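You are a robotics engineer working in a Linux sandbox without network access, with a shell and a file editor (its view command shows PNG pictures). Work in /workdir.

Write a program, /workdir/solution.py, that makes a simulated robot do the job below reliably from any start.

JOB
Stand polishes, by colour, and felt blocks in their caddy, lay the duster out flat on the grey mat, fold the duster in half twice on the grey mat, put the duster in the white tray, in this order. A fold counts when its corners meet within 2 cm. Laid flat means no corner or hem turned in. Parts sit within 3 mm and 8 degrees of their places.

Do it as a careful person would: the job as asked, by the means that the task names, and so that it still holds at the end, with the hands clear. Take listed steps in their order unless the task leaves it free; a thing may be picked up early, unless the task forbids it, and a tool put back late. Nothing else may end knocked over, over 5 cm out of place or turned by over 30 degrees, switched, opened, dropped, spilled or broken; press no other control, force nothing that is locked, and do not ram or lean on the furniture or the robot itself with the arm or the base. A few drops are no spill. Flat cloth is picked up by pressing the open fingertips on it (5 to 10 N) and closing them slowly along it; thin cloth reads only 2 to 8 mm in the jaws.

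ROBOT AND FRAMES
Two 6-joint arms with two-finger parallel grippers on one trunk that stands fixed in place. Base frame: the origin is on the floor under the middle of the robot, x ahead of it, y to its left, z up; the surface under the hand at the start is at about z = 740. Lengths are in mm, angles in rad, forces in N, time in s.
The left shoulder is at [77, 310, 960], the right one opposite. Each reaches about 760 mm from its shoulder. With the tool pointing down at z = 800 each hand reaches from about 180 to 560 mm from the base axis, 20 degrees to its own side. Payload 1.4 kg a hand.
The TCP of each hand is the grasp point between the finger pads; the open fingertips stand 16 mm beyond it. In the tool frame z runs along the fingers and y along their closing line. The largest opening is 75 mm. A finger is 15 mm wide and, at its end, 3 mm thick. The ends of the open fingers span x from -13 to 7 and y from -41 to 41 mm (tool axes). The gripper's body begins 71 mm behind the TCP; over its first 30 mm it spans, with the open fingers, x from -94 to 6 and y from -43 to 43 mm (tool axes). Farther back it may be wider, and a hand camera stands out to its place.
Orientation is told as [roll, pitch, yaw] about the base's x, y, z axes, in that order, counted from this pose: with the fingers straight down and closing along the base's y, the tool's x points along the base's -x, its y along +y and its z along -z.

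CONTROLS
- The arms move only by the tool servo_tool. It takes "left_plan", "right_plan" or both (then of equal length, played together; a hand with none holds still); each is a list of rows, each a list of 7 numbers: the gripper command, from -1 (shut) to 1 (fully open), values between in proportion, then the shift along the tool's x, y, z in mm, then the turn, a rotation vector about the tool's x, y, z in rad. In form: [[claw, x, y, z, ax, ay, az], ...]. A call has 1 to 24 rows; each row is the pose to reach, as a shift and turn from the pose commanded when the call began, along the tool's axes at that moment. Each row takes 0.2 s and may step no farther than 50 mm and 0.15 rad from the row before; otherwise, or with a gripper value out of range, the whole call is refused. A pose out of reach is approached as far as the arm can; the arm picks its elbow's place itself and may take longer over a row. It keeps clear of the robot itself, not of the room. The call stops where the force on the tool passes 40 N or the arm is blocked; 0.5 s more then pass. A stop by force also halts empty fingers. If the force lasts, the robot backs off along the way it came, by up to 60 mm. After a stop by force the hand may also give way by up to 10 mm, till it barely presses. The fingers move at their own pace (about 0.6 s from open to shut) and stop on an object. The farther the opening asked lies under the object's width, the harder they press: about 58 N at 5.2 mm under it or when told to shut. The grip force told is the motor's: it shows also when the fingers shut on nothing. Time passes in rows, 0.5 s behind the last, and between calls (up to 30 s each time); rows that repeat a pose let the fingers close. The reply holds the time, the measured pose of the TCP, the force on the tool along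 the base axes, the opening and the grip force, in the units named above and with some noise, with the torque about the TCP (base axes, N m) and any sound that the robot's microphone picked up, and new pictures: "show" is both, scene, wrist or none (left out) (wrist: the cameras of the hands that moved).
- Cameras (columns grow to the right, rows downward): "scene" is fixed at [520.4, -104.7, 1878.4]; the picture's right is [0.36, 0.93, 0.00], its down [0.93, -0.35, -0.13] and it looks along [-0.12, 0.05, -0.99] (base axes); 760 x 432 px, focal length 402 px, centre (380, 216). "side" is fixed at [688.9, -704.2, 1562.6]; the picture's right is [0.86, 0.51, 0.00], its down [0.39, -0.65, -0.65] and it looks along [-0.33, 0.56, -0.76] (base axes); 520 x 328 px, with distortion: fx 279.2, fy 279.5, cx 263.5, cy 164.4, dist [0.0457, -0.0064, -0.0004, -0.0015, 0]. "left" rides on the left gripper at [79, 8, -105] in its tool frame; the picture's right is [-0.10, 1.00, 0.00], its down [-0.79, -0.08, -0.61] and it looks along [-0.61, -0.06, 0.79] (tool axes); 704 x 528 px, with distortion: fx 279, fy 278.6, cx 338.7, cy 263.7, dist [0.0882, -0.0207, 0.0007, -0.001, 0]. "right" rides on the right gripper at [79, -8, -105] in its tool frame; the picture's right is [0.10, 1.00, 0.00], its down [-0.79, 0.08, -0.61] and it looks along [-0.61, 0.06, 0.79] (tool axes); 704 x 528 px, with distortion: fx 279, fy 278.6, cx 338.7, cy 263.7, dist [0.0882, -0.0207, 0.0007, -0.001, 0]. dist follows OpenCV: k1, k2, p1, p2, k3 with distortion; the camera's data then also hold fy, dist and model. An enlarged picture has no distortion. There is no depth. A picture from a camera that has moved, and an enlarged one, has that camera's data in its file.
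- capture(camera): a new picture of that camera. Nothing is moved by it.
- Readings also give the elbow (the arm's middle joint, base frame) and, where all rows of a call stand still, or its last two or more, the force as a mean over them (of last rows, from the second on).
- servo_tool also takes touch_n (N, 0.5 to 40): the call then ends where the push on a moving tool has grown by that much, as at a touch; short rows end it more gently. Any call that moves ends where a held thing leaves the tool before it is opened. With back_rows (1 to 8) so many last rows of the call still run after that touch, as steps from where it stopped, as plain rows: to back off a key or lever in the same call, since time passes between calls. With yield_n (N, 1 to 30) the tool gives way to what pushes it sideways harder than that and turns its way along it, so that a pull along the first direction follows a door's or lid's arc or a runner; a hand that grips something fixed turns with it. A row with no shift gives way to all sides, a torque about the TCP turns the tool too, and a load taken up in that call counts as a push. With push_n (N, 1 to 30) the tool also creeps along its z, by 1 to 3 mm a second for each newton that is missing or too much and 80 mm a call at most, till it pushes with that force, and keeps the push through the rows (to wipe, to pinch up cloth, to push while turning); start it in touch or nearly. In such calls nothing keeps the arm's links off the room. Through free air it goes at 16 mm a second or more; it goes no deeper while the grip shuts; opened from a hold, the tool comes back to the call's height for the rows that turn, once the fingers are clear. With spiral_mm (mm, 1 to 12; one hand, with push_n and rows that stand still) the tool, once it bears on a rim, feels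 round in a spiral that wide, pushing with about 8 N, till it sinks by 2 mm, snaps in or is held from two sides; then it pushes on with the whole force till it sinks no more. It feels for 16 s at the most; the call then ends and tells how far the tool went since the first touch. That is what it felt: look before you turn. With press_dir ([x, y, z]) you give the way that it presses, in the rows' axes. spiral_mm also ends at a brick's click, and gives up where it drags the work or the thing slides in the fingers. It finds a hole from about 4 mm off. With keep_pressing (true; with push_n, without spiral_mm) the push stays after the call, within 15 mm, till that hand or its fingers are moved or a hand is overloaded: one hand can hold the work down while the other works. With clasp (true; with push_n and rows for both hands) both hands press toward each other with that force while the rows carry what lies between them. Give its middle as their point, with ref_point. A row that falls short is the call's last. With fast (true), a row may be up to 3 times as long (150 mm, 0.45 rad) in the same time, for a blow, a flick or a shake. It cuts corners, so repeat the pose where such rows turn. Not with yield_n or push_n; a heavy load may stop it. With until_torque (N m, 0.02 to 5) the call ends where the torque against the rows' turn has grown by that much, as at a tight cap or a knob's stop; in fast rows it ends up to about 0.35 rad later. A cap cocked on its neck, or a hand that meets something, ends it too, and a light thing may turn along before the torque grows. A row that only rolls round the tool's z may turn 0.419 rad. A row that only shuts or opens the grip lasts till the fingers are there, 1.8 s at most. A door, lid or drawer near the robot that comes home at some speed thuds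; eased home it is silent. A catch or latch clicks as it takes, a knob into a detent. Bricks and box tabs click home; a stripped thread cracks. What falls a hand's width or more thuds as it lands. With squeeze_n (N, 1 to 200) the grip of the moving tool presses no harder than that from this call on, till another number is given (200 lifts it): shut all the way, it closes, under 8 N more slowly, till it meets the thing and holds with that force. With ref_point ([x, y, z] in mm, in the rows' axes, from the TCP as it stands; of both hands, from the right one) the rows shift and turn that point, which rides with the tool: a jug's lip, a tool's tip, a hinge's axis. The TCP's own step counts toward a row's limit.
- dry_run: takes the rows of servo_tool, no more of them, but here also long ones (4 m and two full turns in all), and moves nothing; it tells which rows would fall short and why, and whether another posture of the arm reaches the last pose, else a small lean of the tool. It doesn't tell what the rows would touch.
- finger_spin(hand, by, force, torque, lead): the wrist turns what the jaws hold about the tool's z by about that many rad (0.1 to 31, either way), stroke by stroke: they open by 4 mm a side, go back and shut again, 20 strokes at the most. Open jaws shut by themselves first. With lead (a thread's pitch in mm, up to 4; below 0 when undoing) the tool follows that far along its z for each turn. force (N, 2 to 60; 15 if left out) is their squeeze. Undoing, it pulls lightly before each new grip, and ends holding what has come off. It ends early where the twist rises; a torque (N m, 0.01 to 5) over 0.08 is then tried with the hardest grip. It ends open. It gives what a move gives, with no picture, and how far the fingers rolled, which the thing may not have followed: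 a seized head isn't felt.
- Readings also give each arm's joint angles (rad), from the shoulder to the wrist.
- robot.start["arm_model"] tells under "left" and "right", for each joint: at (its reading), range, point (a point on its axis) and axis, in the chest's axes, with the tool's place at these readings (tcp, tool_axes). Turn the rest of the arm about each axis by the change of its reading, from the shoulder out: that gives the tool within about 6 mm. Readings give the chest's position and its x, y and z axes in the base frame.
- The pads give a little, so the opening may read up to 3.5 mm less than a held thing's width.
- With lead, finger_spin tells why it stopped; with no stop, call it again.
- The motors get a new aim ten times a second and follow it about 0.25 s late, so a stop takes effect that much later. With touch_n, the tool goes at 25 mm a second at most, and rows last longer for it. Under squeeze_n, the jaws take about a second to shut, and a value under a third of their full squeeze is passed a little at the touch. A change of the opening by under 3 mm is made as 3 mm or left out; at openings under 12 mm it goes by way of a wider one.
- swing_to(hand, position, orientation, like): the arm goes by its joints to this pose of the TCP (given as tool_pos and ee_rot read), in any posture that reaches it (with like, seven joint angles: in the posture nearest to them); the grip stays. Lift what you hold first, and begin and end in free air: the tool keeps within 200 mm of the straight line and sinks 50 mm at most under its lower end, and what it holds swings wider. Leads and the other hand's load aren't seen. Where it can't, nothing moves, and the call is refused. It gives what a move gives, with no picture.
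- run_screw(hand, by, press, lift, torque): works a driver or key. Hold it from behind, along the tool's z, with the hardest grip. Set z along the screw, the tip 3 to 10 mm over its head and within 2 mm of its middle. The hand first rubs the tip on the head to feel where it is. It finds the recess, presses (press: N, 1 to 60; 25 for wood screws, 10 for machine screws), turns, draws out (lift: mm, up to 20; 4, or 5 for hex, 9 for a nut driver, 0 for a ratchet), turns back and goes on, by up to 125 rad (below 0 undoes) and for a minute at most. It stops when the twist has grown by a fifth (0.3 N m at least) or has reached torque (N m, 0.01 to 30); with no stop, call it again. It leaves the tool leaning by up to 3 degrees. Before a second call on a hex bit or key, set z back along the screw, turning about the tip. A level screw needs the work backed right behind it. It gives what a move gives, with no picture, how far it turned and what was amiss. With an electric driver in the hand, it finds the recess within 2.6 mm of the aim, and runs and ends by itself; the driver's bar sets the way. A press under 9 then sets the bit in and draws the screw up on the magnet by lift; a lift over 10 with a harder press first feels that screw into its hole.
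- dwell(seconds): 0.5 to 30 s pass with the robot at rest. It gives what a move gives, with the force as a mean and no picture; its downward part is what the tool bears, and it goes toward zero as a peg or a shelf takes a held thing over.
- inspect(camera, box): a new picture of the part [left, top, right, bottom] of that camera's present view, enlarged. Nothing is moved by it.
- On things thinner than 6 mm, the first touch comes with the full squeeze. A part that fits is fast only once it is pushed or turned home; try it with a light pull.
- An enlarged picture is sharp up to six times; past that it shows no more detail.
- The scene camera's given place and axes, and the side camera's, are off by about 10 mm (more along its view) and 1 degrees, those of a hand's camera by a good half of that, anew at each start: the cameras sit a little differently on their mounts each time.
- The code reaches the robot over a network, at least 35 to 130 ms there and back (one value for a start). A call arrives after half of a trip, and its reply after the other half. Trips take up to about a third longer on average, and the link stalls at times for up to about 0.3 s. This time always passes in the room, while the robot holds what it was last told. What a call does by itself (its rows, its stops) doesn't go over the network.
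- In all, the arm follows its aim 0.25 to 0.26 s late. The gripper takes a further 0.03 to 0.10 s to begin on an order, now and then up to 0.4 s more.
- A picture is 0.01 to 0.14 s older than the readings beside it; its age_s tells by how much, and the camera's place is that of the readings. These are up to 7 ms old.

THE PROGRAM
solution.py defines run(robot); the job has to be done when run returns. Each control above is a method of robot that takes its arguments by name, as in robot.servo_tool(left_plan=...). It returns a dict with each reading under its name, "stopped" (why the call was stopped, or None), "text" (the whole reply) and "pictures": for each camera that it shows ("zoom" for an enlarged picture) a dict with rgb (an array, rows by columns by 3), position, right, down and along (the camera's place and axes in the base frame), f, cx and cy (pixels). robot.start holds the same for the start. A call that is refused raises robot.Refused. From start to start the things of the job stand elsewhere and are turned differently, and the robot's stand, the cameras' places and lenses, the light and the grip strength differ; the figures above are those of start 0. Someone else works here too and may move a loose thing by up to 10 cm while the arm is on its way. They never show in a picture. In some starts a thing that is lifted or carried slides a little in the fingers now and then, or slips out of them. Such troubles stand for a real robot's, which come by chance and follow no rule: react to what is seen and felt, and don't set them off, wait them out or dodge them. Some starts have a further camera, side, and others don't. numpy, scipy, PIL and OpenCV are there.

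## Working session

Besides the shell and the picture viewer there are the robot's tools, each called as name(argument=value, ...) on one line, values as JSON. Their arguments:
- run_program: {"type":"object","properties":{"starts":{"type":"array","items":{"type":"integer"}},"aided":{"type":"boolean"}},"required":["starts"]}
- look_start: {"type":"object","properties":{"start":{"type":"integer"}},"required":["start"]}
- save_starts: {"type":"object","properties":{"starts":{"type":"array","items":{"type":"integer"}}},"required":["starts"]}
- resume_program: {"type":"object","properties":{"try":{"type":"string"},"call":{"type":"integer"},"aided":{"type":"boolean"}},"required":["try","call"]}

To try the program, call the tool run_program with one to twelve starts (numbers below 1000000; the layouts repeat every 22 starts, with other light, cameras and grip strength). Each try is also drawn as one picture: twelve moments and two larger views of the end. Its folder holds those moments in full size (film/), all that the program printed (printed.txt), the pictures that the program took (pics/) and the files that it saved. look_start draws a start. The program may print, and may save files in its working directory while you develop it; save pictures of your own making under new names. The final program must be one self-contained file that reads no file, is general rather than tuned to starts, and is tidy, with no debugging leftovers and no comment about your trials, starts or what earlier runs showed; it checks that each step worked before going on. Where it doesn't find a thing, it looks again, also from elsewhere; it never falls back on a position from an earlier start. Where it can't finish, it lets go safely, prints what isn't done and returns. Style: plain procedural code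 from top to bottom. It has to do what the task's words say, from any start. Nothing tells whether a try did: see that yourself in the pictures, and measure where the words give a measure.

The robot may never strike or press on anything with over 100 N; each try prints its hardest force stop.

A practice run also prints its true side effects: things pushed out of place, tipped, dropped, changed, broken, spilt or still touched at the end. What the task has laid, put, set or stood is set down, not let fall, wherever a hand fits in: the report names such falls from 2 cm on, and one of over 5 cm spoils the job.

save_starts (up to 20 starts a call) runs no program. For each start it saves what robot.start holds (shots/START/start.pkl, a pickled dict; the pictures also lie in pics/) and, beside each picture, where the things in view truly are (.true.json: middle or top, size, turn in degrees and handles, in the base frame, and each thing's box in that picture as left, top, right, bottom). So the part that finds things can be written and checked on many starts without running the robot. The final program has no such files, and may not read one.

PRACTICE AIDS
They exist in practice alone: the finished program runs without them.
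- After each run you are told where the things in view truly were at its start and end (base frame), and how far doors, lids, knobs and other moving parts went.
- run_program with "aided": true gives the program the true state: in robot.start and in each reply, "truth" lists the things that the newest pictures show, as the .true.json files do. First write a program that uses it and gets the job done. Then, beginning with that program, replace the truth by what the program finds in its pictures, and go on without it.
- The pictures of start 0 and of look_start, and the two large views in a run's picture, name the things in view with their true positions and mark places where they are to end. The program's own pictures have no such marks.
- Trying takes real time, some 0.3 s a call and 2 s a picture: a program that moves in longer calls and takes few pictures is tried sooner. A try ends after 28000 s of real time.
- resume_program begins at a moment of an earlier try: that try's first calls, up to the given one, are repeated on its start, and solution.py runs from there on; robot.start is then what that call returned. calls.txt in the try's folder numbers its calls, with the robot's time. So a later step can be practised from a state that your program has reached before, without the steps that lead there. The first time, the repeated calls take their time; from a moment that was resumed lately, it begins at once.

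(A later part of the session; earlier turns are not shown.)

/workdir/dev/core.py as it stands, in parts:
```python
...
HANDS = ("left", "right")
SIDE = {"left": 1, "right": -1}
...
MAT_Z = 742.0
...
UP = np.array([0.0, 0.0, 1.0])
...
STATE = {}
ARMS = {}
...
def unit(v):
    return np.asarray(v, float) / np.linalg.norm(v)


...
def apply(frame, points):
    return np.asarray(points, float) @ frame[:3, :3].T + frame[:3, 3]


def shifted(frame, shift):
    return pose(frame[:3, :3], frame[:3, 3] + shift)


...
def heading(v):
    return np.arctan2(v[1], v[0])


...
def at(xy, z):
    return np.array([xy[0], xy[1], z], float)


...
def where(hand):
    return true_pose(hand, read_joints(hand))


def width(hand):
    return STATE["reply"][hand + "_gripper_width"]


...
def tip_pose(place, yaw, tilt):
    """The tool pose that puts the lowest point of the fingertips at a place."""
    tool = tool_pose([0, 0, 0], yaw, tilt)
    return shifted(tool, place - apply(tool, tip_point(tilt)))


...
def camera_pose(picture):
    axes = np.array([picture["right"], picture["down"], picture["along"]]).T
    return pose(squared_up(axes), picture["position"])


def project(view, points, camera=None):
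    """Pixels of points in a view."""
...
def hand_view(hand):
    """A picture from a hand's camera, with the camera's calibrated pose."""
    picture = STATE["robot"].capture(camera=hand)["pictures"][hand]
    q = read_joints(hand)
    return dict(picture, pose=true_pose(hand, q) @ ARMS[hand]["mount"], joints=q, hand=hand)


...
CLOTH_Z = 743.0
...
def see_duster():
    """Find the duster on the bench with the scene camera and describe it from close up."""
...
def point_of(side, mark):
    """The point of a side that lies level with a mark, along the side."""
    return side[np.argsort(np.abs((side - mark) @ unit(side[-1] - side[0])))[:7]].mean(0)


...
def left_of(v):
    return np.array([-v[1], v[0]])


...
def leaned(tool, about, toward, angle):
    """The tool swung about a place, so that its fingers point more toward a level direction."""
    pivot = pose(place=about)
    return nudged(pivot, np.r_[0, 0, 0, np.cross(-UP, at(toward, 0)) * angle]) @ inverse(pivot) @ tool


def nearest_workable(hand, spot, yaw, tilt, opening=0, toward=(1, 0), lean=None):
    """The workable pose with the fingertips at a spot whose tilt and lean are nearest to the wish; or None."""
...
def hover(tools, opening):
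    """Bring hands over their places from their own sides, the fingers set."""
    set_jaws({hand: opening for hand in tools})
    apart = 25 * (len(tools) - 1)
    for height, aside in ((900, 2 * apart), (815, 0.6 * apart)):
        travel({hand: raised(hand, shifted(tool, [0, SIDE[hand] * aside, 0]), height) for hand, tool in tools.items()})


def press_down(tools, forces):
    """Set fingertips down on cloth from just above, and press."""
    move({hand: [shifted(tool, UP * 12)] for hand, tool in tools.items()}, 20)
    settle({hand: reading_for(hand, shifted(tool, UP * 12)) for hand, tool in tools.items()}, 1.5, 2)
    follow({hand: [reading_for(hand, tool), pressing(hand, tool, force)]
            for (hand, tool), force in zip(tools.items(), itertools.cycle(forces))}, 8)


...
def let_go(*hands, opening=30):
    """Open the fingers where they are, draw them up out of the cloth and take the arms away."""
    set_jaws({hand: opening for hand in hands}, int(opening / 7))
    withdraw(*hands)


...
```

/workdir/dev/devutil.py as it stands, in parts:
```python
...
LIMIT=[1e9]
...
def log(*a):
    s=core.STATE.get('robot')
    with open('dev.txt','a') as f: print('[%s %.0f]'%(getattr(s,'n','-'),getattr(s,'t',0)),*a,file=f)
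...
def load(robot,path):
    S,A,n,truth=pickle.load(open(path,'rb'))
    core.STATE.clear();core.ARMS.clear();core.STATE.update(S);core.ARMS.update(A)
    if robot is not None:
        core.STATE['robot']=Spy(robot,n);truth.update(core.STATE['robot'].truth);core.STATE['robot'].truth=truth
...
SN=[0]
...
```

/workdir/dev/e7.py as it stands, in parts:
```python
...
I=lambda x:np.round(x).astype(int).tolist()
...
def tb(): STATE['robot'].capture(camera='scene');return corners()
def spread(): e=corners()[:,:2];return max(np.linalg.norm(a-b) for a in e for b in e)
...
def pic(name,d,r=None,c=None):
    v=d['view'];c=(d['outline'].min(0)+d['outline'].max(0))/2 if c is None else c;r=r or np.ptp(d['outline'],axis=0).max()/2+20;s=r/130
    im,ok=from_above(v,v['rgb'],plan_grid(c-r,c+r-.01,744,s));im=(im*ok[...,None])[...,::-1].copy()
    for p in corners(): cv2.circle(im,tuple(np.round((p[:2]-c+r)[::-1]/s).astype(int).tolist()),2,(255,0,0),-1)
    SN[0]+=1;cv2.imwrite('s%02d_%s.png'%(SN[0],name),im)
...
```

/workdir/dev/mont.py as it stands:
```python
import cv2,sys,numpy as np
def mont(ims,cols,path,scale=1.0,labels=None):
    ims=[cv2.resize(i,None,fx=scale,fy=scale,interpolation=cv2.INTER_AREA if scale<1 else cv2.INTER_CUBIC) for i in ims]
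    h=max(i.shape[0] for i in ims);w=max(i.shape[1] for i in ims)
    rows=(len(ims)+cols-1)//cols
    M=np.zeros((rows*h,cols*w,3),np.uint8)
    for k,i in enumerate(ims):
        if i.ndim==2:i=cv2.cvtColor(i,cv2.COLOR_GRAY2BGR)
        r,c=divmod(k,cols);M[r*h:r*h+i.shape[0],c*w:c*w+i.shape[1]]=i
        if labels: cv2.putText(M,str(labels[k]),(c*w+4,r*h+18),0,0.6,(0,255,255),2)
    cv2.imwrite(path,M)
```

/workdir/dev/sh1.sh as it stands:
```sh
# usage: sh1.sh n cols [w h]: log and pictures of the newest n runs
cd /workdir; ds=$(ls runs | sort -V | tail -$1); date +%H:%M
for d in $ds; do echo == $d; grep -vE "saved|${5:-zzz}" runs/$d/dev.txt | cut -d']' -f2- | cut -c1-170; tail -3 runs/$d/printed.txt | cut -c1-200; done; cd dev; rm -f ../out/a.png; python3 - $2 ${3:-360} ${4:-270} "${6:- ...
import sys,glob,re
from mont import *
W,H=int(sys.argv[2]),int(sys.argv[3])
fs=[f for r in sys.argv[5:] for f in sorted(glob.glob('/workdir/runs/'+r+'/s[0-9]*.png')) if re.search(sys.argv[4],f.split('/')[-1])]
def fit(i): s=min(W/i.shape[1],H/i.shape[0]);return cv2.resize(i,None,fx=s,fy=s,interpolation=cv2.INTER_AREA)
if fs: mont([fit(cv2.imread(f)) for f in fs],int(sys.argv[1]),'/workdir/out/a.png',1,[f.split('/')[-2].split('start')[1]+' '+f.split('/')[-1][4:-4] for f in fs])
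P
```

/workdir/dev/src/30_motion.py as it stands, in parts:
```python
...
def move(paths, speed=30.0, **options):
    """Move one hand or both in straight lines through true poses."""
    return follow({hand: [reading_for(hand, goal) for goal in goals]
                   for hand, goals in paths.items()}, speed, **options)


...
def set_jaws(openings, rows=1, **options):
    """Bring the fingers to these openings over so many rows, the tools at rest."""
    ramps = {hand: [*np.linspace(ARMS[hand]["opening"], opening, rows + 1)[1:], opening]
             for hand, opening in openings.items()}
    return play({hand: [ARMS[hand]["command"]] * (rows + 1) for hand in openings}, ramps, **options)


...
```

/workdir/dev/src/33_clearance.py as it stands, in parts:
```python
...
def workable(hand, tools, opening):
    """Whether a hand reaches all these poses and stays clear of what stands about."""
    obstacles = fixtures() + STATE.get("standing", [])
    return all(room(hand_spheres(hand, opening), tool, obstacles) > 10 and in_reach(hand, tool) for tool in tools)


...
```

```bash
cd /workdir/dev && sed -n 1,50p e6.py; sed -n 85,99p e5.py; sed -n 1,22p exp.py; python3 - <<'P'
import json,glob
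f=glob.glob('/workdir/shots/10/**/*.true.json',recursive=True)[0]
d=json.load(open(f))
print([v for v in (d if isinstance(d,list) else d.values()) if 'duster' in str(v)][0] if isinstance(d,list) else str(d)[:1500])
P
```

```text
from e5 import *
import pickle,time
REC=[]
def shot():
    d=see_duster();tb();v=d['view'];return dict(view=v,corners=corners(),outline=d['outline'],c=d['corners'])
def mfold2(op=40,opc=40,force=7,fc=7,oi=9,ci=18,to=.3,tc=.72,endx=-150,top=150,run=190,share=.3,bias=0,skew=0,lean=.3,pull=0,speed=12,side=0):
    m=STATE['mat'][:2,3];d=see_duster();c=d['corners'];c0=corners()[:,:2];R=dict(before=dict(view=d['view'],corners=corners(),outline=d['outline'],c=c),m=m)
    o=STATE['open'];k=[h for h in HANDS if h!=o][0];oc=c[:2] if o=='right' else c[:1:-1];cc=c[2:] if o=='right' else c[:2]
    ax=unit(oc[1]-oc[0]);across=np.array([-ax[1],ax[0]])
    G={};P={};S={};O={o:op,k:opc};TL={o:to,k:tc};F={o:force,k:fc}
    z0=corners()[:,2];srt=np.argsort(c0@ax);ix=[*sorted(srt[:2],key=lambda i:i not in STATE['B']),*sorted(srt[2:],key=lambda i:i not in STATE['B'])]
    for h,sd in (('right',d['sides'][0]),('left',d['sides'][2])):
        mid=oc.mean(0)+(h!=o)*(share*(cc.mean(0)-oc.mean(0))+ax*skew)+ax*bias
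        inw=-SIDE[h]*across;st=S[h]=sd[np.argsort(np.abs((sd-mid)@ax))[:7]].mean(0)+inw*(oi if h==o else ci)
        G[h]=best_tilt(h,at(st,743 if h==o else 744),heading(inw),TL[h],O[h],-.6,.8);TL[h]=float(np.arcsin(G[h][:2,2]@inw))
        en=st+[m[0]+endx-d['middle'][0],0]-inw*pull
        spots=[at(st,795),at(st*.7+(en+ax*run)*.3,742+top*.72),*[at(en+ax*run*a+across*side*(1-a),742+z) for a,z in ((1,top),(.92,top-12),(.72,top*.8),(.48,top*.58),(.26,top*.35),(.1,22),(0,11))]]
        P[h]=[]
        for p,l in zip(spots,[0,.1,.2,.2,.25]+[lean]*4):
            opts=sorted(itertools.product(np.arange(-.6,.76,.1),(0,-.1,.1,.2,.3)),key=lambda o:abs(o[0]-l)+2*abs(o[1]))
            P[h].append(next(T for T in (leaned(tip_pose(p,heading(inw),TL[h]+t),p,ax,a) for a,t in opts) if workable(h,[T],0)))
    set_jaws(O);travel({h:raised(h,shifted(G[h],at(SIDE[h]*across*50,0)),900) for h in HANDS});move({h:[shifted(G[h],at(SIDE[h]*across*15,60))] for h in HANDS})
    press_down(G,force)
    if fc!=force: follow({k:[pressing(k,G[k],fc)]},8)
    t0=[tipxy(h,TL[h])-S[h] for h in (o,k)]
    set_jaws({h:0 for h in HANDS},int(max(O.values())/4.5))
    q=tb();t=[tipxy(h,TL[h])-S[h] for h in (o,k)];W=[width(o),width(k)]
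    move({h:[shifted(G[h],UP*15)] for h in HANDS},10)
    move({h:P[h][:3] for h in HANDS},speed);tb();z=corners()
    move({h:P[h][3:] for h in HANDS},speed);w=[width(o),width(k)]
    let_go(*HANDS);move({h:[shifted(where(h),at(SIDE[h]*across*60,20))] for h in HANDS});park(*HANDS)
    R['after']=shot();e=corners()[:,:2];A=np.array([ax,across]).T
    R.update(ix=ix,ax=ax,S=S,t0=t0,t1=t,W=W,w=w,g=((q-c0)@ax)[ix],hang=z,TL=TL,spread=spread())
    log('F2 B-T',I(np.array([c0[ix[0]]-c0[ix[1]],c0[ix[2]]-c0[ix[3]]])@A),'W',W,'g',I(R['g']),'rel',I((e-e.mean(0))[ix]@A),'max %.1f'%spread());csnap('fold2')
    return R
def cycles(pick,n=9):
    way,ow=0,(1,.5);rng=np.random.default_rng()
    for trial in range(n):
        t0=STATE['robot'].t
        d=core.lay_out(way,ow);log('LAID t %.0f'%(STATE['robot'].t-t0),I(corners()[:,:2]-STATE['mat'][:2,3]));save('laid%d'%trial)
        c0=corners()[:,:2];fold1d();srt=np.argsort(c0[:,0]);STATE['B']=srt[2:] if STATE['open']=='left' else srt[:2]
        R1=shot();e=corners()[:,:2];D=np.sort([np.linalg.norm(a-b) for a,b in itertools.combinations(e,2)])
        if D[1]>22:
            log('BAD1',I(D));REC.append(dict(f1=R1));way,ow=1,((1,0) if STATE['open']=='left' else (-1,0));continue
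        turn5();save('turned%d'%trial);p=pick(rng);log('P',p)
        R=mfold2(**p);R.update(f1=R1,p=p);REC.append(R);pickle.dump(REC,open('rec.pkl','wb'));save('fold2_%d'%trial)
        way,ow=1,(0,1)
def rel(ax=None):
    tb();e=corners();d=see_duster() if ax is None else None
    return I((e-e.mean(0))[:,:2]),round(spread(),1)
def nudge(h,start,vec,force,pin=None,ix=(1,2,3,0)):
    c0=tb();ix=list(ix)
    path=stroke_path(h,start,start+np.array(vec,float));path=[shifted(T,UP*4) for T in path]
    if pin:
        g,T=pin;hover({g:T},ARMS[g]['opening']);press_down({g:T},6)
    hover({h:path[0]},0);press_down({h:path[0]},force);t0=tipxy(h)
    follow({h:[pressing(h,T,force) for T in path[1:]]},5);settle({},1);t1=tipxy(h)
    move({h:[shifted(where(h),UP*30)]},8)
    if pin: move({g:[shifted(where(g),UP*30)]},8);park(g)
    c1=tb();log('N',h,vec,force,'tip',I(t1-t0),'moved',I((c1-c0)[ix]),'max %.1f'%spread())
def nudgelab():
    tb();z=corners();ix=np.argsort(z[:,2]);log('order',I(ix),I(z[ix]-z.mean(0)))
    for off,vec,f in (((-35,-35),(0,-15),3),((-35,-35),(0,15),3),((-35,-35),(-15,0),3),((-35,-35),(15,0),3),((-35,-35),(0,-15),1.5),((-35,-35),(0,15),8),((-35,-110),(15,0),3),((-35,-110),(-15,0),3)):
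        nudge('left',corners()[ix[-1],:2]+off,vec,f,ix=ix)
    park('left');csnap('after')
import core
from core import *
from devutil import *
KP=[]
def keepkp(h):
    r=STATE['reply'];q=read_joints(h);qc=ideal_joints(h,ARMS[h]['command'],q)[0];T,P,A=chain(h,q)
    tau=np.cross(A,T[:3,3]-P)@np.array(r[h+'_force'])/1000+A@np.array(r[h+'_wrist_torque'])
    log('kp',h,(q-qc)*1000,tau*10)
def pinch0(G,opening=32,force=7,rows=8,z=743,name='',above=True):
    """G: hand -> (xy,yaw,tilt)"""
    T={h:tip_pose(at(g[0],z),g[1],g[2]) for h,g in G.items()}
    set_jaws({h:opening for h in G})
    travel({h:raised(h,T[h],T[h][2,3]+90) for h in G})
    move({h:[shifted(T[h],UP*12)] for h in G},20)
    settle({h:reading_for(h,shifted(T[h],UP*12)) for h in G},1.5,2)
    follow({h:[reading_for(h,T[h]),pressing(h,T[h],force)] for h in G},8)
    for h in G: log(tool_text(h),'want',G[h][0]);keepkp(h)
    set_jaws({h:0 for h in G},rows)
    for h in G: log(tool_text(h))
    move({h:[shifted(T[h],UP*15)] for h in G},10)
    for h in G:
        log(tool_text(h))
{'time_s': 0.0, 'things': [{'name': 'polish caddy', 'centre': [523.0, 510.0, 757.0], 'size': [238.0, 72.0, 34.0], 'yaw': 108.0, 'tilt': 0, 'foot_top_z': [740.0, 774.0], 'box': [341, 103, 366, 145]}, {'name': 'coarse polish', 'centre': [406.0, 521.0, 786.0], 'size': [34.0, 34.0, 93.0], 'yaw': -124.0, 'tilt': 0, 'foot_top_z': [740.0, 833.0], 'box': [321, 99, 331, 121]}, {'name': 'medium polish', 'centre': [302.0, 413.0, 786.0], 'size': [34.0, 34.0, 93.0], 'yaw': 31.0, 'tilt': 0, 'foot_top_z': [740.0, 833.0], 'box': [291, 109, 300, 131]}, {'name': 'fine polish', 'centre': [270.0, 577.0, 786.0], 'size': [34.0, 34.0, 93.0], 'yaw': -176.0, 'tilt': 0, 'foot_top_z': [740.0, 833.0], 'box': [296, 86, 304, 107]}, {'name': 'felt block', 'centre':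 [363.0, 642.0, 772.0], 'size': [22.0, 42.0, 65.0], 'yaw': 42.0, 'tilt': 0, 'foot_top_z': [740.0, 805.0], 'box': [319, 86, 329, 104]}, {'name': 'felt block', 'centre': [380.0, 422.0, 772.0], 'size': [22.0, 42.0, 65.0], 'yaw': -103.0, 'tilt': 0, 'foot_top_z': [740.0, 805.0], 'box': [308, 116, 321, 134]}, {'name': 'duster', 'centre': [345.0, -246.0, 741.0], 'corners': [[492.0, -95.0, 742.0], [189.0, -90.0, 735.0], [191.0, -389.0, 735.0], [493.0, -395.0, 741.0]], 'top_z': 754.0, 'own_corners': [[189.0, -90.0, 735.0], [191.0, -389.0, 735.0], [493.0, -395.0, 741.0], [492.0, -95.0, 742.0]], 'lies_open': 1.0, 'box': [173, 209, 303, 323]}, {'name': 'grey mat', 'top': [425.0, 170.0, 742.0], 'size': [380.0, 380.0], 'yaw': -90.0}, {'name': 'white tray', 'to
```

```bash
cd /workdir && for s in 0 4 7 9 10 12 17 20; do echo $s $(grep "saved turned" runs/071_start$s/dev.txt) $(ls shots/$s/pics | grep -c side); done; sed -n 199,205p dev/exp.py; sed -n 51,57p dev/exp.py; cat solution.py; sed -n 1,75p dev/src/40_camera.py
```

```text
0 [168 343] saved turned 3
4 [131 250] saved turned 3
7 [142 264] saved turned 3
9 [154 311] saved turned 3
10 [127 245] saved turned 3
12 [158 305] saved turned 3
17 [141 261] saved turned 3
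20 [170 313] saved turned 3
def ssnap(name,c=None,r=190,z=800):
    R=STATE['robot'];p=R.start['pictures'].get('side') if 'side' in R.start.get('pictures',{}) else None
    p=STATE.setdefault('sidep',p or R.capture(camera='side')['pictures']['side'])
    v=dict(p,pose=camera_pose(p));c=STATE['mat'][:2,3]+[-40,0] if c is None else c
    u=project(v,at(c,z));w=r*v['f']/np.linalg.norm(at(c,z)-v['pose'][:3,3])
    im=R.inspect(camera='side',box=[int(max(0,u[0]-w*1.25)),int(max(0,u[1]-w)),int(u[0]+w*1.25),int(u[1]+w)])['pictures']['zoom']['rgb']
    SN[0]+=1;cv2.imwrite('s%02d_%s.png'%(SN[0],name),cv2.resize(im[...,::-1],(440,352),interpolation=cv2.INTER_AREA))
def zsnap(name,hand,w=70):
    v=STATE['scene'];a=ARMS[hand]
    c=STATE.get('wc') or hand_view(hand);STATE['wc']=c
    u=project(c,[0,0,10],a['mount'])
    r=STATE['robot'].inspect(camera=hand,box=[int(u[0]-w*1.33),int(u[1]-w*1.2),int(u[0]+w*1.33),int(u[1]+w*.8)])
    SN[0]+=1;im=r['pictures']['zoom']['rgb'][...,::-1]
    cv2.imwrite('s%02d_%s.png'%(SN[0],name),cv2.resize(np.clip((im/255.)**.75*255,0,255).astype('uint8'),(400,300),interpolation=cv2.INTER_AREA))
import sys,os; sys.path.insert(0,'/workdir/dev')
from e7 import *
@guarded
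def run(robot):
    LIMIT[0]=750;cal(robot);step1();step2();step3()
# ---------------------------------------------------------------- pictures

def camera_pose(picture):
    axes = np.array([picture["right"], picture["down"], picture["along"]]).T
    return pose(squared_up(axes), picture["position"])


def project(view, points, camera=None):
    """Pixels of points in a view."""
    camera = view["pose"] if camera is None else camera
    local = (np.asarray(points, float) - camera[:3, 3]) @ camera[:3, :3]
    depth = np.maximum(local[..., 2], 1e-3)
    x, y = local[..., 0] / depth, local[..., 1] / depth
    if view.get("dist") is not None:
        k1, k2, p1, p2, k3 = view["dist"]
        r = np.minimum(x * x + y * y, 3.0)
        gain = 1 + r * (k1 + r * (k2 + r * k3))
        x, y = (x * gain + 2 * p1 * x * y + p2 * (r + 2 * x * x),
                y * gain + p1 * (r + 2 * y * y) + 2 * p2 * x * y)
    pixels = np.stack([view["cx"] + view["f"] * x, view["cy"] + view.get("fy", view["f"]) * y], -1)
    return np.clip(pixels, -1e4, 1e4)


def inside(view, pixels, margin=3):
    rows, columns = view["rgb"].shape[:2]
    return ((pixels >= margin) & (pixels < [columns - 1 - margin, rows - 1 - margin])).all(-1)


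def sample(image, pixels):
    return map_coordinates(image, [pixels[..., 1], pixels[..., 0]], order=1, mode="nearest")


def log_colours(view, blur=0.7):
    return np.log(gaussian_filter(view["rgb"].astype(np.float32), (blur, blur, 0)) + 4)


def greenness(logs):
    return logs[..., 1] - 0.3 * logs[..., 0] - 0.7 * logs[..., 2]


def plan_grid(low, high, z, step):
    """Points of a level rectangle; rows run along x, columns along y."""
    x, y = np.meshgrid(np.arange(low[0], high[0], step), np.arange(low[1], high[1], step), indexing="ij")
    return np.stack([x, y, np.full_like(x, z, dtype=float)], -1)


def from_above(view, image, points):
    """A view's image redrawn on a grid of points, and where the view holds them."""
    pixels = project(view, points).astype(np.float32)
    plan = cv2.remap(image, pixels[..., 0], pixels[..., 1], cv2.INTER_LINEAR, borderMode=cv2.BORDER_REPLICATE)
    return plan, inside(view, pixels, 1)


def scene_view(low=None, high=None, top=MAT_Z):
    """A picture from the scene camera, enlarged to a rectangle of the bench if one is given."""
    if low is None:
        picture = STATE["robot"].capture(camera="scene")["pictures"]["scene"]
    else:
        whole = STATE["scene"]
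        pixels = project(whole, list(itertools.product((low[0], high[0]), (low[1], high[1]), (BENCH_Z, top))))
        size = np.array(whole["rgb"].shape[1::-1])
        first = np.clip(np.floor(pixels.min(0)), 0, size - 24)
        last = np.clip(np.ceil(pixels.max(0)), first + 24, size)
        picture = STATE["robot"].inspect(camera="scene", box=[int(v) for v in (*first, *last)])["pictures"]["zoom"]
    return dict(picture, pose=STATE["scene"]["pose"])


def hand_view(hand):
    """A picture from a hand's camera, with the camera's calibrated pose."""
    picture = STATE["robot"].capture(camera=hand)["pictures"][hand]
    q = read_joints(hand)
    return dict(picture, pose=true_pose(hand, q) @ ARMS[hand]["mount"], joints=q, hand=hand)


def clear_of_gripper(view, pixels):
```

```bash
cd /workdir/dev && cat > e8.py <<'P'
from e7 import *
IX=[3,0,2,1]
def ssnap(name,c,r=130,z=790):
    R=STATE['robot']
    if 'sidep' not in STATE: STATE['sidep']=R.capture(camera='side')['pictures']['side']
    p=STATE['sidep'];v=dict(p,pose=camera_pose(p))
    u=project(v,at(c,z));w=r*v['f']/np.linalg.norm(at(c,z)-v['pose'][:3,3])
    im=R.inspect(camera='side',box=[int(max(0,u[0]-w*1.25)),int(max(0,u[1]-w)),int(u[0]+w*1.25),int(u[1]+w)])['pictures']['zoom']['rgb']
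    SN[0]+=1;cv2.imwrite('s%02d_%s.png'%(SN[0],name),cv2.resize(im[...,::-1],(440,352),interpolation=cv2.INTER_AREA))
def zs(name,hand,w=150):
    a=ARMS[hand];k='wc'+hand
    if k not in STATE: STATE[k]=hand_view(hand)
    u=project(STATE[k],[0,0,25],a['mount'])
    r=STATE['robot'].inspect(camera=hand,box=[int(u[0]-w*1.33),int(max(0,u[1]-w*1.3)),int(u[0]+w*1.33),int(min(527,u[1]+w*.7))])
    SN[0]+=1;im=r['pictures']['zoom']['rgb'][...,::-1]
    cv2.imwrite('s%02d_%s.png'%(SN[0],name),cv2.resize(np.clip((im/255.)**.75*255,0,255).astype('uint8'),(400,300),interpolation=cv2.INTER_AREA))
def tips(): return {h:apply(where(h),[0,0,16]) for h in HANDS}
def stage(name,A,pics=''):
    e=tb()[IX];t=tips();o=t['right'].copy();o[2]=742;A3=np.eye(3);A3[:2,:2]=A
    log(name,I((e-o)@A3),'zR',I(t['right'][2]-742),'L',I((t['left']-t['right'])@A3),'W',width('left'),width('right'),'max %.0f'%spread())
    if 's' in pics: ssnap(name,(t['left'][:2]+t['right'][:2])/2+A[:,0]*30)
    if 'l' in pics: zs(name+'L','left')
    if 'r' in pics: zs(name+'R','right')
def plan2(cloth,r2=5,l2=12,ci=7,oi=10,op=44,opl=44,tl=.7,tr=.3,**k):
    sides=cloth['sides'];ahead=unit(sides[0][-1]-sides[0][0]);hem,crease=(sides[0][0]+sides[0][-1])/2,(sides[2][0]+sides[2][-1])/2;G={};S={}
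    for hand,side,mark,depth,tilt,o in (('left',sides[2],.7*hem+.3*crease+l2*ahead,ci,tl,opl),('right',sides[0],hem+r2*ahead,oi,tr,op)):
        inward=-SIDE[hand]*left_of(ahead);S[hand]=(point_of(side,mark)+depth*inward,inward,tilt)
        G[hand]=nearest_workable(hand,at(S[hand][0],CLOTH_Z+(hand=='left')),heading(inward),tilt,o)
    return G,S,ahead
def spots2(S,ahead,shift,marks,pull=0):
    return {h:[nearest_workable(h,at(s+shift+ahead*a-inw*pull,MAT_Z+z),heading(inw),t,0,ahead,l) for a,z,l in marks] for h,(s,inw,t) in S.items()}
P
cat > ../solution.py <<'P'
import sys,os; sys.path.insert(0,'/workdir/dev')
from e8 import *
@guarded
def run(robot):
    load(robot,'/workdir/runs/071_start9/turned.pkl');LIMIT[0]=600
    d=see_duster();G,S,ax=plan2(d);A=np.array([ax,left_of(ax)]).T
    shift=np.array([STATE['mat'][0,3]-125-d['middle'][0],0])
    hover(G,44);press_down(G,[10,7]);stage('press',A,'lr');set_jaws({h:0 for h in G},9);stage('shut',A,'lr')
    move({h:[shifted(T,UP*15)] for h,T in G.items()},10)
    move(spots2(S,ax,0*shift,[(0,53,0)]),12);stage('up53',A,'lrs')
    move(spots2(S,ax,0*shift,[(0,108,.1)]),12);stage('up108',A,'s')
    for k,m in enumerate([(190,150,.2),(137,120,.25),(91,87,.3),(49,52,.3),(0,11,.3)]):
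        move(spots2(S,ax,shift,[m]),12);stage('d%d'%k,A,'s'+'lr'*(k in(0,4)))
    let_go(*HANDS);d=see_duster();pic('end',d);log('max',spread())
P
```

```text
(no output)
```

resume_program(try="071_start9", call=154, aided=true)

```text
start 9: the program ran to its end; ended at 374 s after 53 calls; force stops 0; side effects: none; picture: runs/072_start9/film.png
truly, at the start (base frame, mm): polish caddy middle [543.0, 451.0, 757.0], turned -108.0 degrees; coarse polish middle [373.0, 373.0, 786.0], turned -140.0 degrees; medium polish middle [405.0, 307.0, 786.0], turned -84.0 degrees; fine polish middle [308.0, 565.0, 786.0], turned -32.0 degrees; felt block middle [340.0, 494.0, 772.0], turned 58.0 degrees; felt block middle [278.0, 361.0, 772.0], turned 131.0 degrees; duster middle [349.0, -351.0, 741.0], its own corners [[188.0, -199.0, 735.0], [197.0, -501.0, 741.0], [501.0, -496.0, 741.0], [491.0, -195.0, 742.0]], 100% lying open; grey mat top [425.0, 70.0, 742.0], turned -90.0 degrees; white tray top [657.0, -248.0, 744.0], turned -89.0 degrees
truly, at the end (base frame, mm): polish caddy middle [543.0, 451.0, 757.0], turned -108.0 degrees; coarse polish middle [373.0, 373.0, 786.0], turned -140.0 degrees; medium polish middle [405.0, 307.0, 786.0], turned -84.0 degrees; fine polish middle [308.0, 565.0, 786.0], turned -32.0 degrees; felt block middle [340.0, 494.0, 772.0], turned 58.0 degrees; felt block middle [278.0, 361.0, 772.0], turned 131.0 degrees; duster middle [369.0, -25.0, 747.0], its own corners [[419.0, -125.0, 743.0], [436.0, -88.0, 748.0], [441.0, -84.0, 747.0], [430.0, -114.0, 747.0]], 28% lying open; grey mat top [425.0, 70.0, 742.0], turned -90.0 degrees; white tray top [657.0, -248.0, 744.0], turned -89.0 degrees
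```

```bash
cd /workdir/dev && sh sh1.sh 1 5 360 280
```

```text
08:45
== 072_start9
 press [[-150, -3, 1], [-151, -7, 6], [147, 0, 1], [145, 0, 3]] zR 3 L [14, 126, 3] W 44.3 43.9 max 298
 shut [[-131, -3, 1], [-135, -8, 6], [135, -9, 1], [137, -2, 3]] zR 3 L [18, 124, 3] W 1.9 5.5 max 272
 up53 [[-114, -16, 1], [-117, -20, 6], [118, -3, 1], [119, 3, 3]] zR 51 L [11, 123, 1] W 1.9 5.5 max 237
 up108 [[-56, -23, 1], [-58, -28, 6], [64, 3, 1], [62, 9, 3]] zR 106 L [10, 121, 2] W 1.9 5.5 max 126
 d0 [[4, -14, 17], [-11, -29, 21], [20, 14, 15], [22, 12, 23]] zR 153 L [11, 120, 1] W 1.9 5.5 max 53
 d1 [[42, -15, 1], [26, -27, 1], [57, 14, 1], [53, 8, 2]] zR 120 L [11, 121, 0] W 1.9 5.5 max 51
 d2 [[88, -17, 2], [74, -29, 1], [97, 13, 1], [93, 6, 2]] zR 87 L [9, 121, 2] W 1.9 5.5 max 48
 d3 [[110, -18, 5], [100, -29, 1], [120, 12, 4], [116, 6, 5]] zR 53 L [10, 121, 2] W 1.9 5.5 max 46
 d4 [[129, -27, 5], [119, -38, 1], [140, 4, 5], [135, -1, 6]] zR 15 L [11, 120, 2] W 1.9 5.7 max 47
 max 46.52956049652737
```

View /workdir/out/a.png

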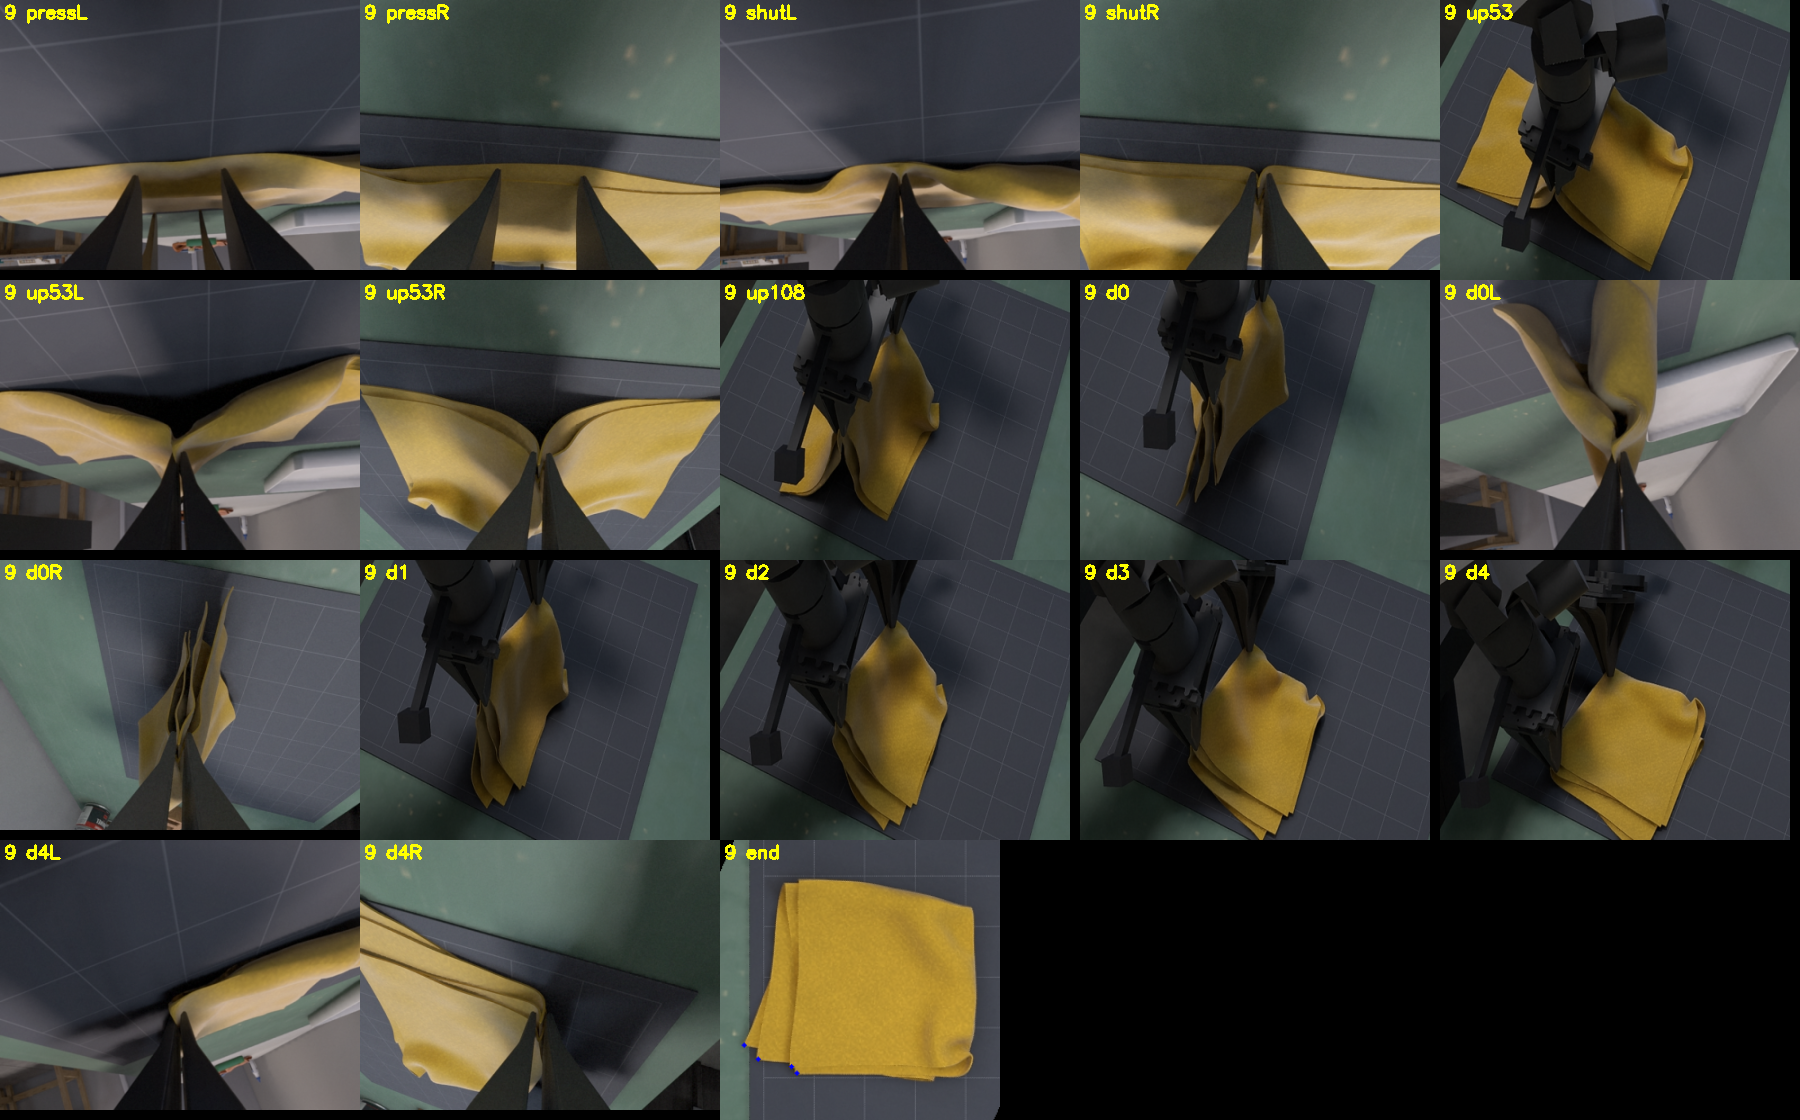

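```bash
cd /workdir/dev && sed -i 's/def plan2(cloth,r2=5,l2=12,/def plan2(cloth,r2=0,l2=0,share=1,/; s/\.7\*hem+\.3\*crease+l2/(1-share)*hem+share*crease+l2/' e8.py && cat >> e8.py <<'P'
def brief(name,A):
    e=tb()[IX];t=tips();r=(e-e.mean(0))[:,:2]@A
    log(name,I(r),'z',I(e[:,2]-742),'zR',I(t['right'][2]-742),I(t['left'][2]-742),'L',I((t['left']-t['right'])[:2]@A),'W',width('left'),width('right'),'max %.0f'%spread())
def lab2(pics=True,**k):
    d=see_duster();G,S,ax=plan2(d,**k);A=np.array([ax,left_of(ax)]).T;op={'left':k.get('opl',44),'right':k.get('op',44)}
    shift=np.array([STATE['mat'][0,3]-50-d['middle'][0],0])
    hover(G,44);set_jaws(op);press_down(G,[k.get('fl',10),k.get('fr',7)]);stage('press',A);set_jaws({h:0 for h in G},9);stage('shut',A,'lr'*pics)
    move({h:[shifted(T,UP*15)] for h,T in G.items()},10)
    move(spots2(S,ax,0*shift,[(0,53,0),(20,108,.1)]),12)
    move(spots2(S,ax,shift,[(170,150,.2)]),12);stage('hang',A,'lr'*pics)
    move(spots2(S,ax,shift,[(160,138,.2),(130,120,.25),(91,87,.3),(49,52,.3),(19,22,.3),(0,11,.3)]),12);brief('z11',A)
    move(spots2(S,ax,shift,[(-8,4,.3),(-25,4,.3)]),8);brief('z4',A)
    move(spots2(S,ax,shift,[(-30,4,.7),(-50,4,.7)]),8);brief('z4 l.7',A)
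    move(spots2(S,ax,shift,[(-55,1,.7),(-75,1,.7)]),8);brief('z1 l.7',A)
    let_go(*HANDS);d=see_duster();pic('end',d);brief('end',A)
P
cat > ../solution.py <<'P'
import sys,os; sys.path.insert(0,'/workdir/dev')
from e8 import *
@guarded
def run(robot):
    load(robot,'/workdir/runs/071_start9/turned.pkl');LIMIT[0]=600
    lab2()
P
```

```text
(no output)
```

resume_program(try="071_start9", call=154, aided=true)

```text
start 9: the program ran to its end; ended at 382 s after 39 calls; force stops 0; side effects: none; picture: runs/073_start9/film.png
truly, at the start (base frame, mm): polish caddy middle [543.0, 451.0, 757.0], turned -108.0 degrees; coarse polish middle [373.0, 373.0, 786.0], turned -140.0 degrees; medium polish middle [405.0, 307.0, 786.0], turned -84.0 degrees; fine polish middle [308.0, 565.0, 786.0], turned -32.0 degrees; felt block middle [340.0, 494.0, 772.0], turned 58.0 degrees; felt block middle [278.0, 361.0, 772.0], turned 131.0 degrees; duster middle [349.0, -351.0, 741.0], its own corners [[188.0, -199.0, 735.0], [197.0, -501.0, 741.0], [501.0, -496.0, 741.0], [491.0, -195.0, 742.0]], 100% lying open; grey mat top [425.0, 70.0, 742.0], turned -90.0 degrees; white tray top [657.0, -248.0, 744.0], turned -89.0 degrees
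truly, at the end (base frame, mm): polish caddy middle [543.0, 451.0, 757.0], turned -108.0 degrees; coarse polish middle [373.0, 373.0, 786.0], turned -140.0 degrees; medium polish middle [405.0, 307.0, 786.0], turned -84.0 degrees; fine polish middle [308.0, 565.0, 786.0], turned -32.0 degrees; felt block middle [340.0, 494.0, 772.0], turned 58.0 degrees; felt block middle [278.0, 361.0, 772.0], turned 131.0 degrees; duster middle [367.0, -21.0, 747.0], its own corners [[424.0, -110.0, 743.0], [438.0, -89.0, 746.0], [441.0, -85.0, 745.0], [436.0, -96.0, 747.0]], 27% lying open; grey mat top [425.0, 70.0, 742.0], turned -90.0 degrees; white tray top [657.0, -248.0, 744.0], turned -89.0 degrees
```

```bash
cd /workdir/dev && sh sh1.sh 1 5 300 240
```

```text
08:52
== 073_start9
 press [[-145, -3, 1], [-146, -8, 6], [152, 3, 1], [150, 3, 3]] zR 3 L [6, 125, 3] W 44.3 43.9 max 299
 shut [[-130, -2, 1], [-135, -3, 6], [138, -9, 1], [137, -8, 3]] zR 3 L [9, 123, 3] W 1.9 3.6 max 273
 hang [[-6, -7, 16], [-12, -14, 17], [19, -4, 15], [19, -11, 25]] zR 153 L [5, 119, 2] W 1.9 3.4 max 33
 z11 [[2, 6], [-12, -9], [7, 4], [3, 0]] z [1, 1, 2, 3] zR 14 19 L [6, 118] W 1.9 3.4 max 22
 z4 [[1, 0], [-10, -14], [6, 9], [3, 6]] z [4, 1, 4, 5] zR 8 9 L [2, 116] W 1.9 3.4 max 28
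 z4 l.7 [[2, -1], [-10, -14], [6, 9], [2, 6]] z [5, 1, 4, 5] zR 8 6 L [1, 118] W 1.9 3.4 max 29
 z1 l.7 [[2, -1], [-10, -15], [6, 10], [2, 7]] z [5, 1, 4, 5] zR 6 6 L [1, 116] W 1.9 3.4 max 30
 end [[1, -1], [-10, -15], [6, 10], [3, 6]] z [5, 1, 3, 4] zR 237 239 L [-35, 625] W 30.2 29.8 max 30
```

View /workdir/out/a.png

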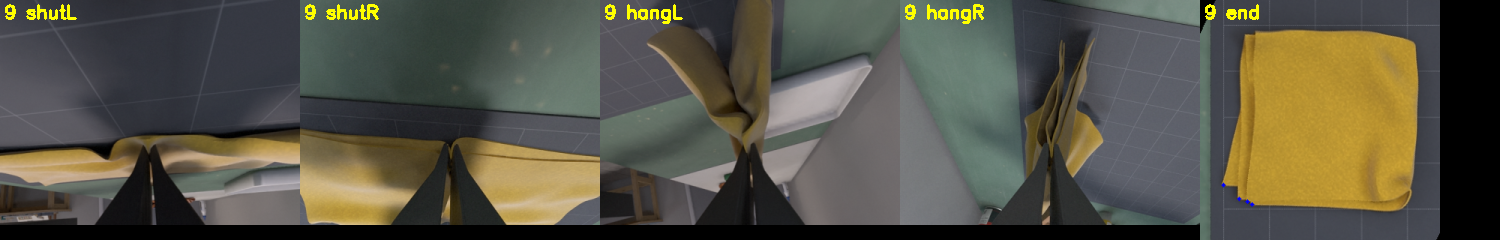

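```bash
cd /workdir/dev && cat src/33_clearance.py | sed -n 1,70p; OMP_NUM_THREADS=1 python3 - <<'P'
from e8 import *
load(None,'/workdir/runs/071_start9/turned.pkl')
print(STATE['mat'][:3,3])
for h,y,yaw in (('right',-85,np.pi/2),('left',45,-np.pi/2)):
  for t in (.3,.5,.7,.9):
    s=''
    for x,z in ((520,150),(480,110),(440,80),(400,50),(350,20)):
        ok=[l for l in np.arange(-1.6,1.65,.1) if workable(h,[leaned(tip_pose(np.array([x,y,742.+z]),yaw,t),np.array([x,y,742.+z]),(1,0),l)],0)]
        s+=' (%d,%d):'%(x,z)+('%.1f..%.1f'%(min(ok),max(ok)) if ok else '-')
    print(h,t,s)
P
```

```text
# ---------------------------------------------------------------- clearance

def block(place, yaw, half, top, radius=0.0, bottom=BENCH_Z):
    """An upright obstacle: a rectangle, grown by a radius."""
    return np.array([place[0], place[1], yaw, half[0], half[1], radius, bottom, top], float)


def hand_spheres(hand, opening):
    """The hand as balls (x, y, z, radius) in its tool frame."""
    finger = [(x, r - 0.5, z, r) for z, r, xs in ((13, 3, (-6, 0, 5)), (3, 4.5, (-13, -5, 3)), (-8, 6, (-21, -10, 1)),
                                                 (-22, 9, (-34, -18, -2)), (-42, 13, (-58, -32, -5)),
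                                                 (-58, 15, (-83, -45, -6))) for x in xs]
    balls = [(x, side * (opening / 2 + y), z, r) for x, y, z, r in finger for side in (1, -1)]
    balls += [(x, y, -80, 17) for x in (-80, -45, -10) for y in (-30, 0, 30)]
    balls += [(-45, 0, -115, 34), (-45, 0, -175, 42), (5, 0, -122, 14), (40, 0, -122, 14),
              (86, 8 * SIDE[hand], -118, 24)]
    return np.array(balls, float)


def room(balls, tool, obstacles):
    """The least gap between balls that ride on a tool and some obstacles."""
    centres = apply(tool, balls[:, :3])
    x, y, yaw, half_x, half_y, radius, bottom, top = np.array(obstacles).T[:, :, None]
    local = (centres[:, 0] - x + 1j * (centres[:, 1] - y)) * np.exp(-1j * yaw)
    aside = box_distance(np.abs(local.real) - half_x, np.abs(local.imag) - half_y) - radius
    above = np.maximum(bottom - centres[:, 2], centres[:, 2] - top)
    return (box_distance(aside, above) - balls[:, 3]).min()


def box_distance(a, b):
    """Signed distance from a box, given how far a point lies beyond two of its faces."""
    return np.hypot(np.maximum(a, 0), np.maximum(b, 0)) + np.minimum(np.maximum(a, b), 0)


def bench_block():
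    return block((0, 0), 0, (2000, 2000), BENCH_Z, bottom=0)


def fixtures():
    """The robot's own trunk and shoulders, and the walls beyond the bench's left and far edges."""
    middle = STATE["mat"][:2, 3]
    return [block((0, 0), 0, (175, 420), 895), block((0, 0), 0, (125, 370), 1050),
            block(middle + [0, 750], 0, (900, 100), 2000), block(middle + [460, 0], 0, (100, 900), 2000)]


def workable(hand, tools, opening):
    """Whether a hand reaches all these poses and stays clear of what stands about."""
    obstacles = fixtures() + STATE.get("standing", [])
    return all(room(hand_spheres(hand, opening), tool, obstacles) > 10 and in_reach(hand, tool) for tool in tools)


def arm_spheres(hand, tool, opening):
    """A hand and its forearm as balls (x, y, z, radius) in the room."""
    balls, points = hand_spheres(hand, opening), chain(hand, joints_for(hand, tool)[0])[1]
    forearm = [[*points[3] + (points[2] - points[3]) * share, 48] for share in np.linspace(0, 1, 8)]
    return np.vstack([np.c_[apply(tool, balls[:, :3]), balls[:, 3]], forearm])


def gap_between_arms(tools, opening):
    a, b = (arm_spheres(hand, tools[hand], opening) for hand in HANDS)
    return (np.linalg.norm(a[:, None, :3] - b[None, :, :3], axis=2) - a[:, None, 3] - b[None, :, 3]).min()


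def bearing_to(hand, place):
    return heading(np.asarray(place)[:2] - ARMS[hand]["points"][0, :2])


[428.  94. 742.]
right 0.3  (520,150):0.0..1.4 (480,110):-0.2..1.3 (440,80):-0.4..1.2 (400,50):-0.5..1.0 (350,20):-0.7..0.6
right 0.5  (520,150):-0.1..1.4 (480,110):-0.3..1.2 (440,80):-0.5..1.1 (400,50):-0.6..1.0 (350,20):-0.8..0.7
right 0.7  (520,150):-0.1..1.3 (480,110):-0.4..1.2 (440,80):-0.5..1.1 (400,50):-0.7..0.9 (350,20):-0.9..0.7
right 0.9  (520,150):-0.2..1.3 (480,110):-0.4..1.2 (440,80):-0.6..1.0 (400,50):-0.8..0.9 (350,20):-1.0..0.7
left 0.3  (520,150):0.2..1.6 (480,110):0.0..1.5 (440,80):-0.2..1.4 (400,50):-0.3..1.0 (350,20):-0.5..0.6
left 0.5  (520,150):0.1..1.5 (480,110):-0.1..1.4 (440,80):-0.3..1.3 (400,50):-0.5..1.1 (350,20):-0.7..0.7
left 0.7  (520,150):0.0..1.5 (480,110):-0.2..1.4 (440,80):-0.4..1.3 (400,50):-0.6..1.1 (350,20):-0.8..0.7
left 0.9  (520,150):-0.1..1.5 (480,110):-0.4..1.4 (440,80):-0.6..1.2 (400,50):-0.8..1.0 (350,20):-1.0..0.8
```

```bash
cd /workdir/dev && cat >> e8.py <<'P'
def spots3(S,ahead,shift,marks,pull=0):
    return {h:[nearest_workable2(h,at(s+shift+ahead*m[0]-inw*pull,MAT_Z+m[1]),heading(inw),t,ahead,m[2] if h=='right' else m[3]) for m in marks] for h,(s,inw,t) in S.items()}
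def nearest_workable2(hand,spot,yaw,tilt,toward,lean):
    for angle,change in sorted(itertools.product(np.arange(-.6,1.5,.1),np.arange(-.2,.41,.1)),key=lambda o:abs(o[0]-lean)+2*abs(o[1])):
        tool=leaned(tip_pose(spot,yaw,tilt+change),spot,toward,angle)
        if workable(hand,[tool],0): return tool
def lab3(variants,**k):
    d=see_duster();G,S,ax=plan2(d,**k);A=np.array([ax,left_of(ax)]).T;op={'left':k.get('opl',44),'right':k.get('op',44)}
    shift=np.array([STATE['mat'][0,3]-25-d['middle'][0],0])
    hover(G,44);set_jaws(op);press_down(G,[k.get('fl',10),k.get('fr',7)]);stage('press',A);set_jaws({h:0 for h in G},9);stage('shut',A)
    move({h:[shifted(T,UP*15)] for h,T in G.items()},10)
    move(spots2(S,ax,0*shift,[(0,53,0),(20,108,.1)]),12)
    for n,(lr,ll,drag,pics) in enumerate(variants):
        move(spots3(S,ax,shift,[(150+drag,165,.3,.3),(150+drag,155,lr,ll)]),12);stage('hang',A,'r'*pics)
        move(spots3(S,ax,shift,[(145+drag,135,lr,ll),(118+drag*.7,112,lr,ll),(75+drag*.3,85,lr,ll),(40,55,min(lr,1.1),min(ll,1.1))]),12);brief('mid',A)
        if pics: zs('mid','right');ssnap('mid',tips()['right'][:2]+[50,60])
        move(spots3(S,ax,shift,[(17,28,min(lr,.8),min(ll,.8)),(3,11,min(lr,.5),min(ll,.5))]),10);brief('DOWN %s'%[lr,ll,drag],A)
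        if n<len(variants)-1: move(spots3(S,ax,shift,[(40,70,.3,.3),(110,135,.3,.3)]),14)
    let_go(*HANDS);d=see_duster();pic('end',d);brief('end',A)
P
cat > ../solution.py <<'P'
import sys,os; sys.path.insert(0,'/workdir/dev')
from e8 import *
@guarded
def run(robot):
    load(robot,'/workdir/runs/071_start9/turned.pkl');LIMIT[0]=700
    lab3([(.3,.3,0,1),(1.2,.3,0,1),(1.2,1.2,0,0),(.8,.3,0,0),(1.2,.3,30,0),(.3,.3,30,0),(1.2,.6,15,0)])
P
```

```text
(no output)
```

resume_program(try="071_start9", call=154, aided=true)

```text
start 9: the program ran to its end; ended at 448 s after 78 calls; force stops 0; side effects: none; picture: runs/074_start9/film.png
truly, at the start (base frame, mm): polish caddy middle [543.0, 451.0, 757.0], turned -108.0 degrees; coarse polish middle [373.0, 373.0, 786.0], turned -140.0 degrees; medium polish middle [405.0, 307.0, 786.0], turned -84.0 degrees; fine polish middle [308.0, 565.0, 786.0], turned -32.0 degrees; felt block middle [340.0, 494.0, 772.0], turned 58.0 degrees; felt block middle [278.0, 361.0, 772.0], turned 131.0 degrees; duster middle [349.0, -351.0, 741.0], its own corners [[188.0, -199.0, 735.0], [197.0, -501.0, 741.0], [501.0, -496.0, 741.0], [491.0, -195.0, 742.0]], 100% lying open; grey mat top [425.0, 70.0, 742.0], turned -90.0 degrees; white tray top [657.0, -248.0, 744.0], turned -89.0 degrees
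truly, at the end (base frame, mm): polish caddy middle [543.0, 451.0, 757.0], turned -108.0 degrees; coarse polish middle [373.0, 373.0, 786.0], turned -140.0 degrees; medium polish middle [405.0, 307.0, 786.0], turned -84.0 degrees; fine polish middle [308.0, 565.0, 786.0], turned -32.0 degrees; felt block middle [340.0, 494.0, 772.0], turned 58.0 degrees; felt block middle [278.0, 361.0, 772.0], turned 131.0 degrees; duster middle [465.0, -20.0, 748.0], its own corners [[530.0, -98.0, 743.0], [527.0, -97.0, 749.0], [541.0, -84.0, 743.0], [533.0, -91.0, 744.0]], 27% lying open; grey mat top [425.0, 70.0, 742.0], turned -90.0 degrees; white tray top [657.0, -248.0, 744.0], turned -89.0 degrees
```

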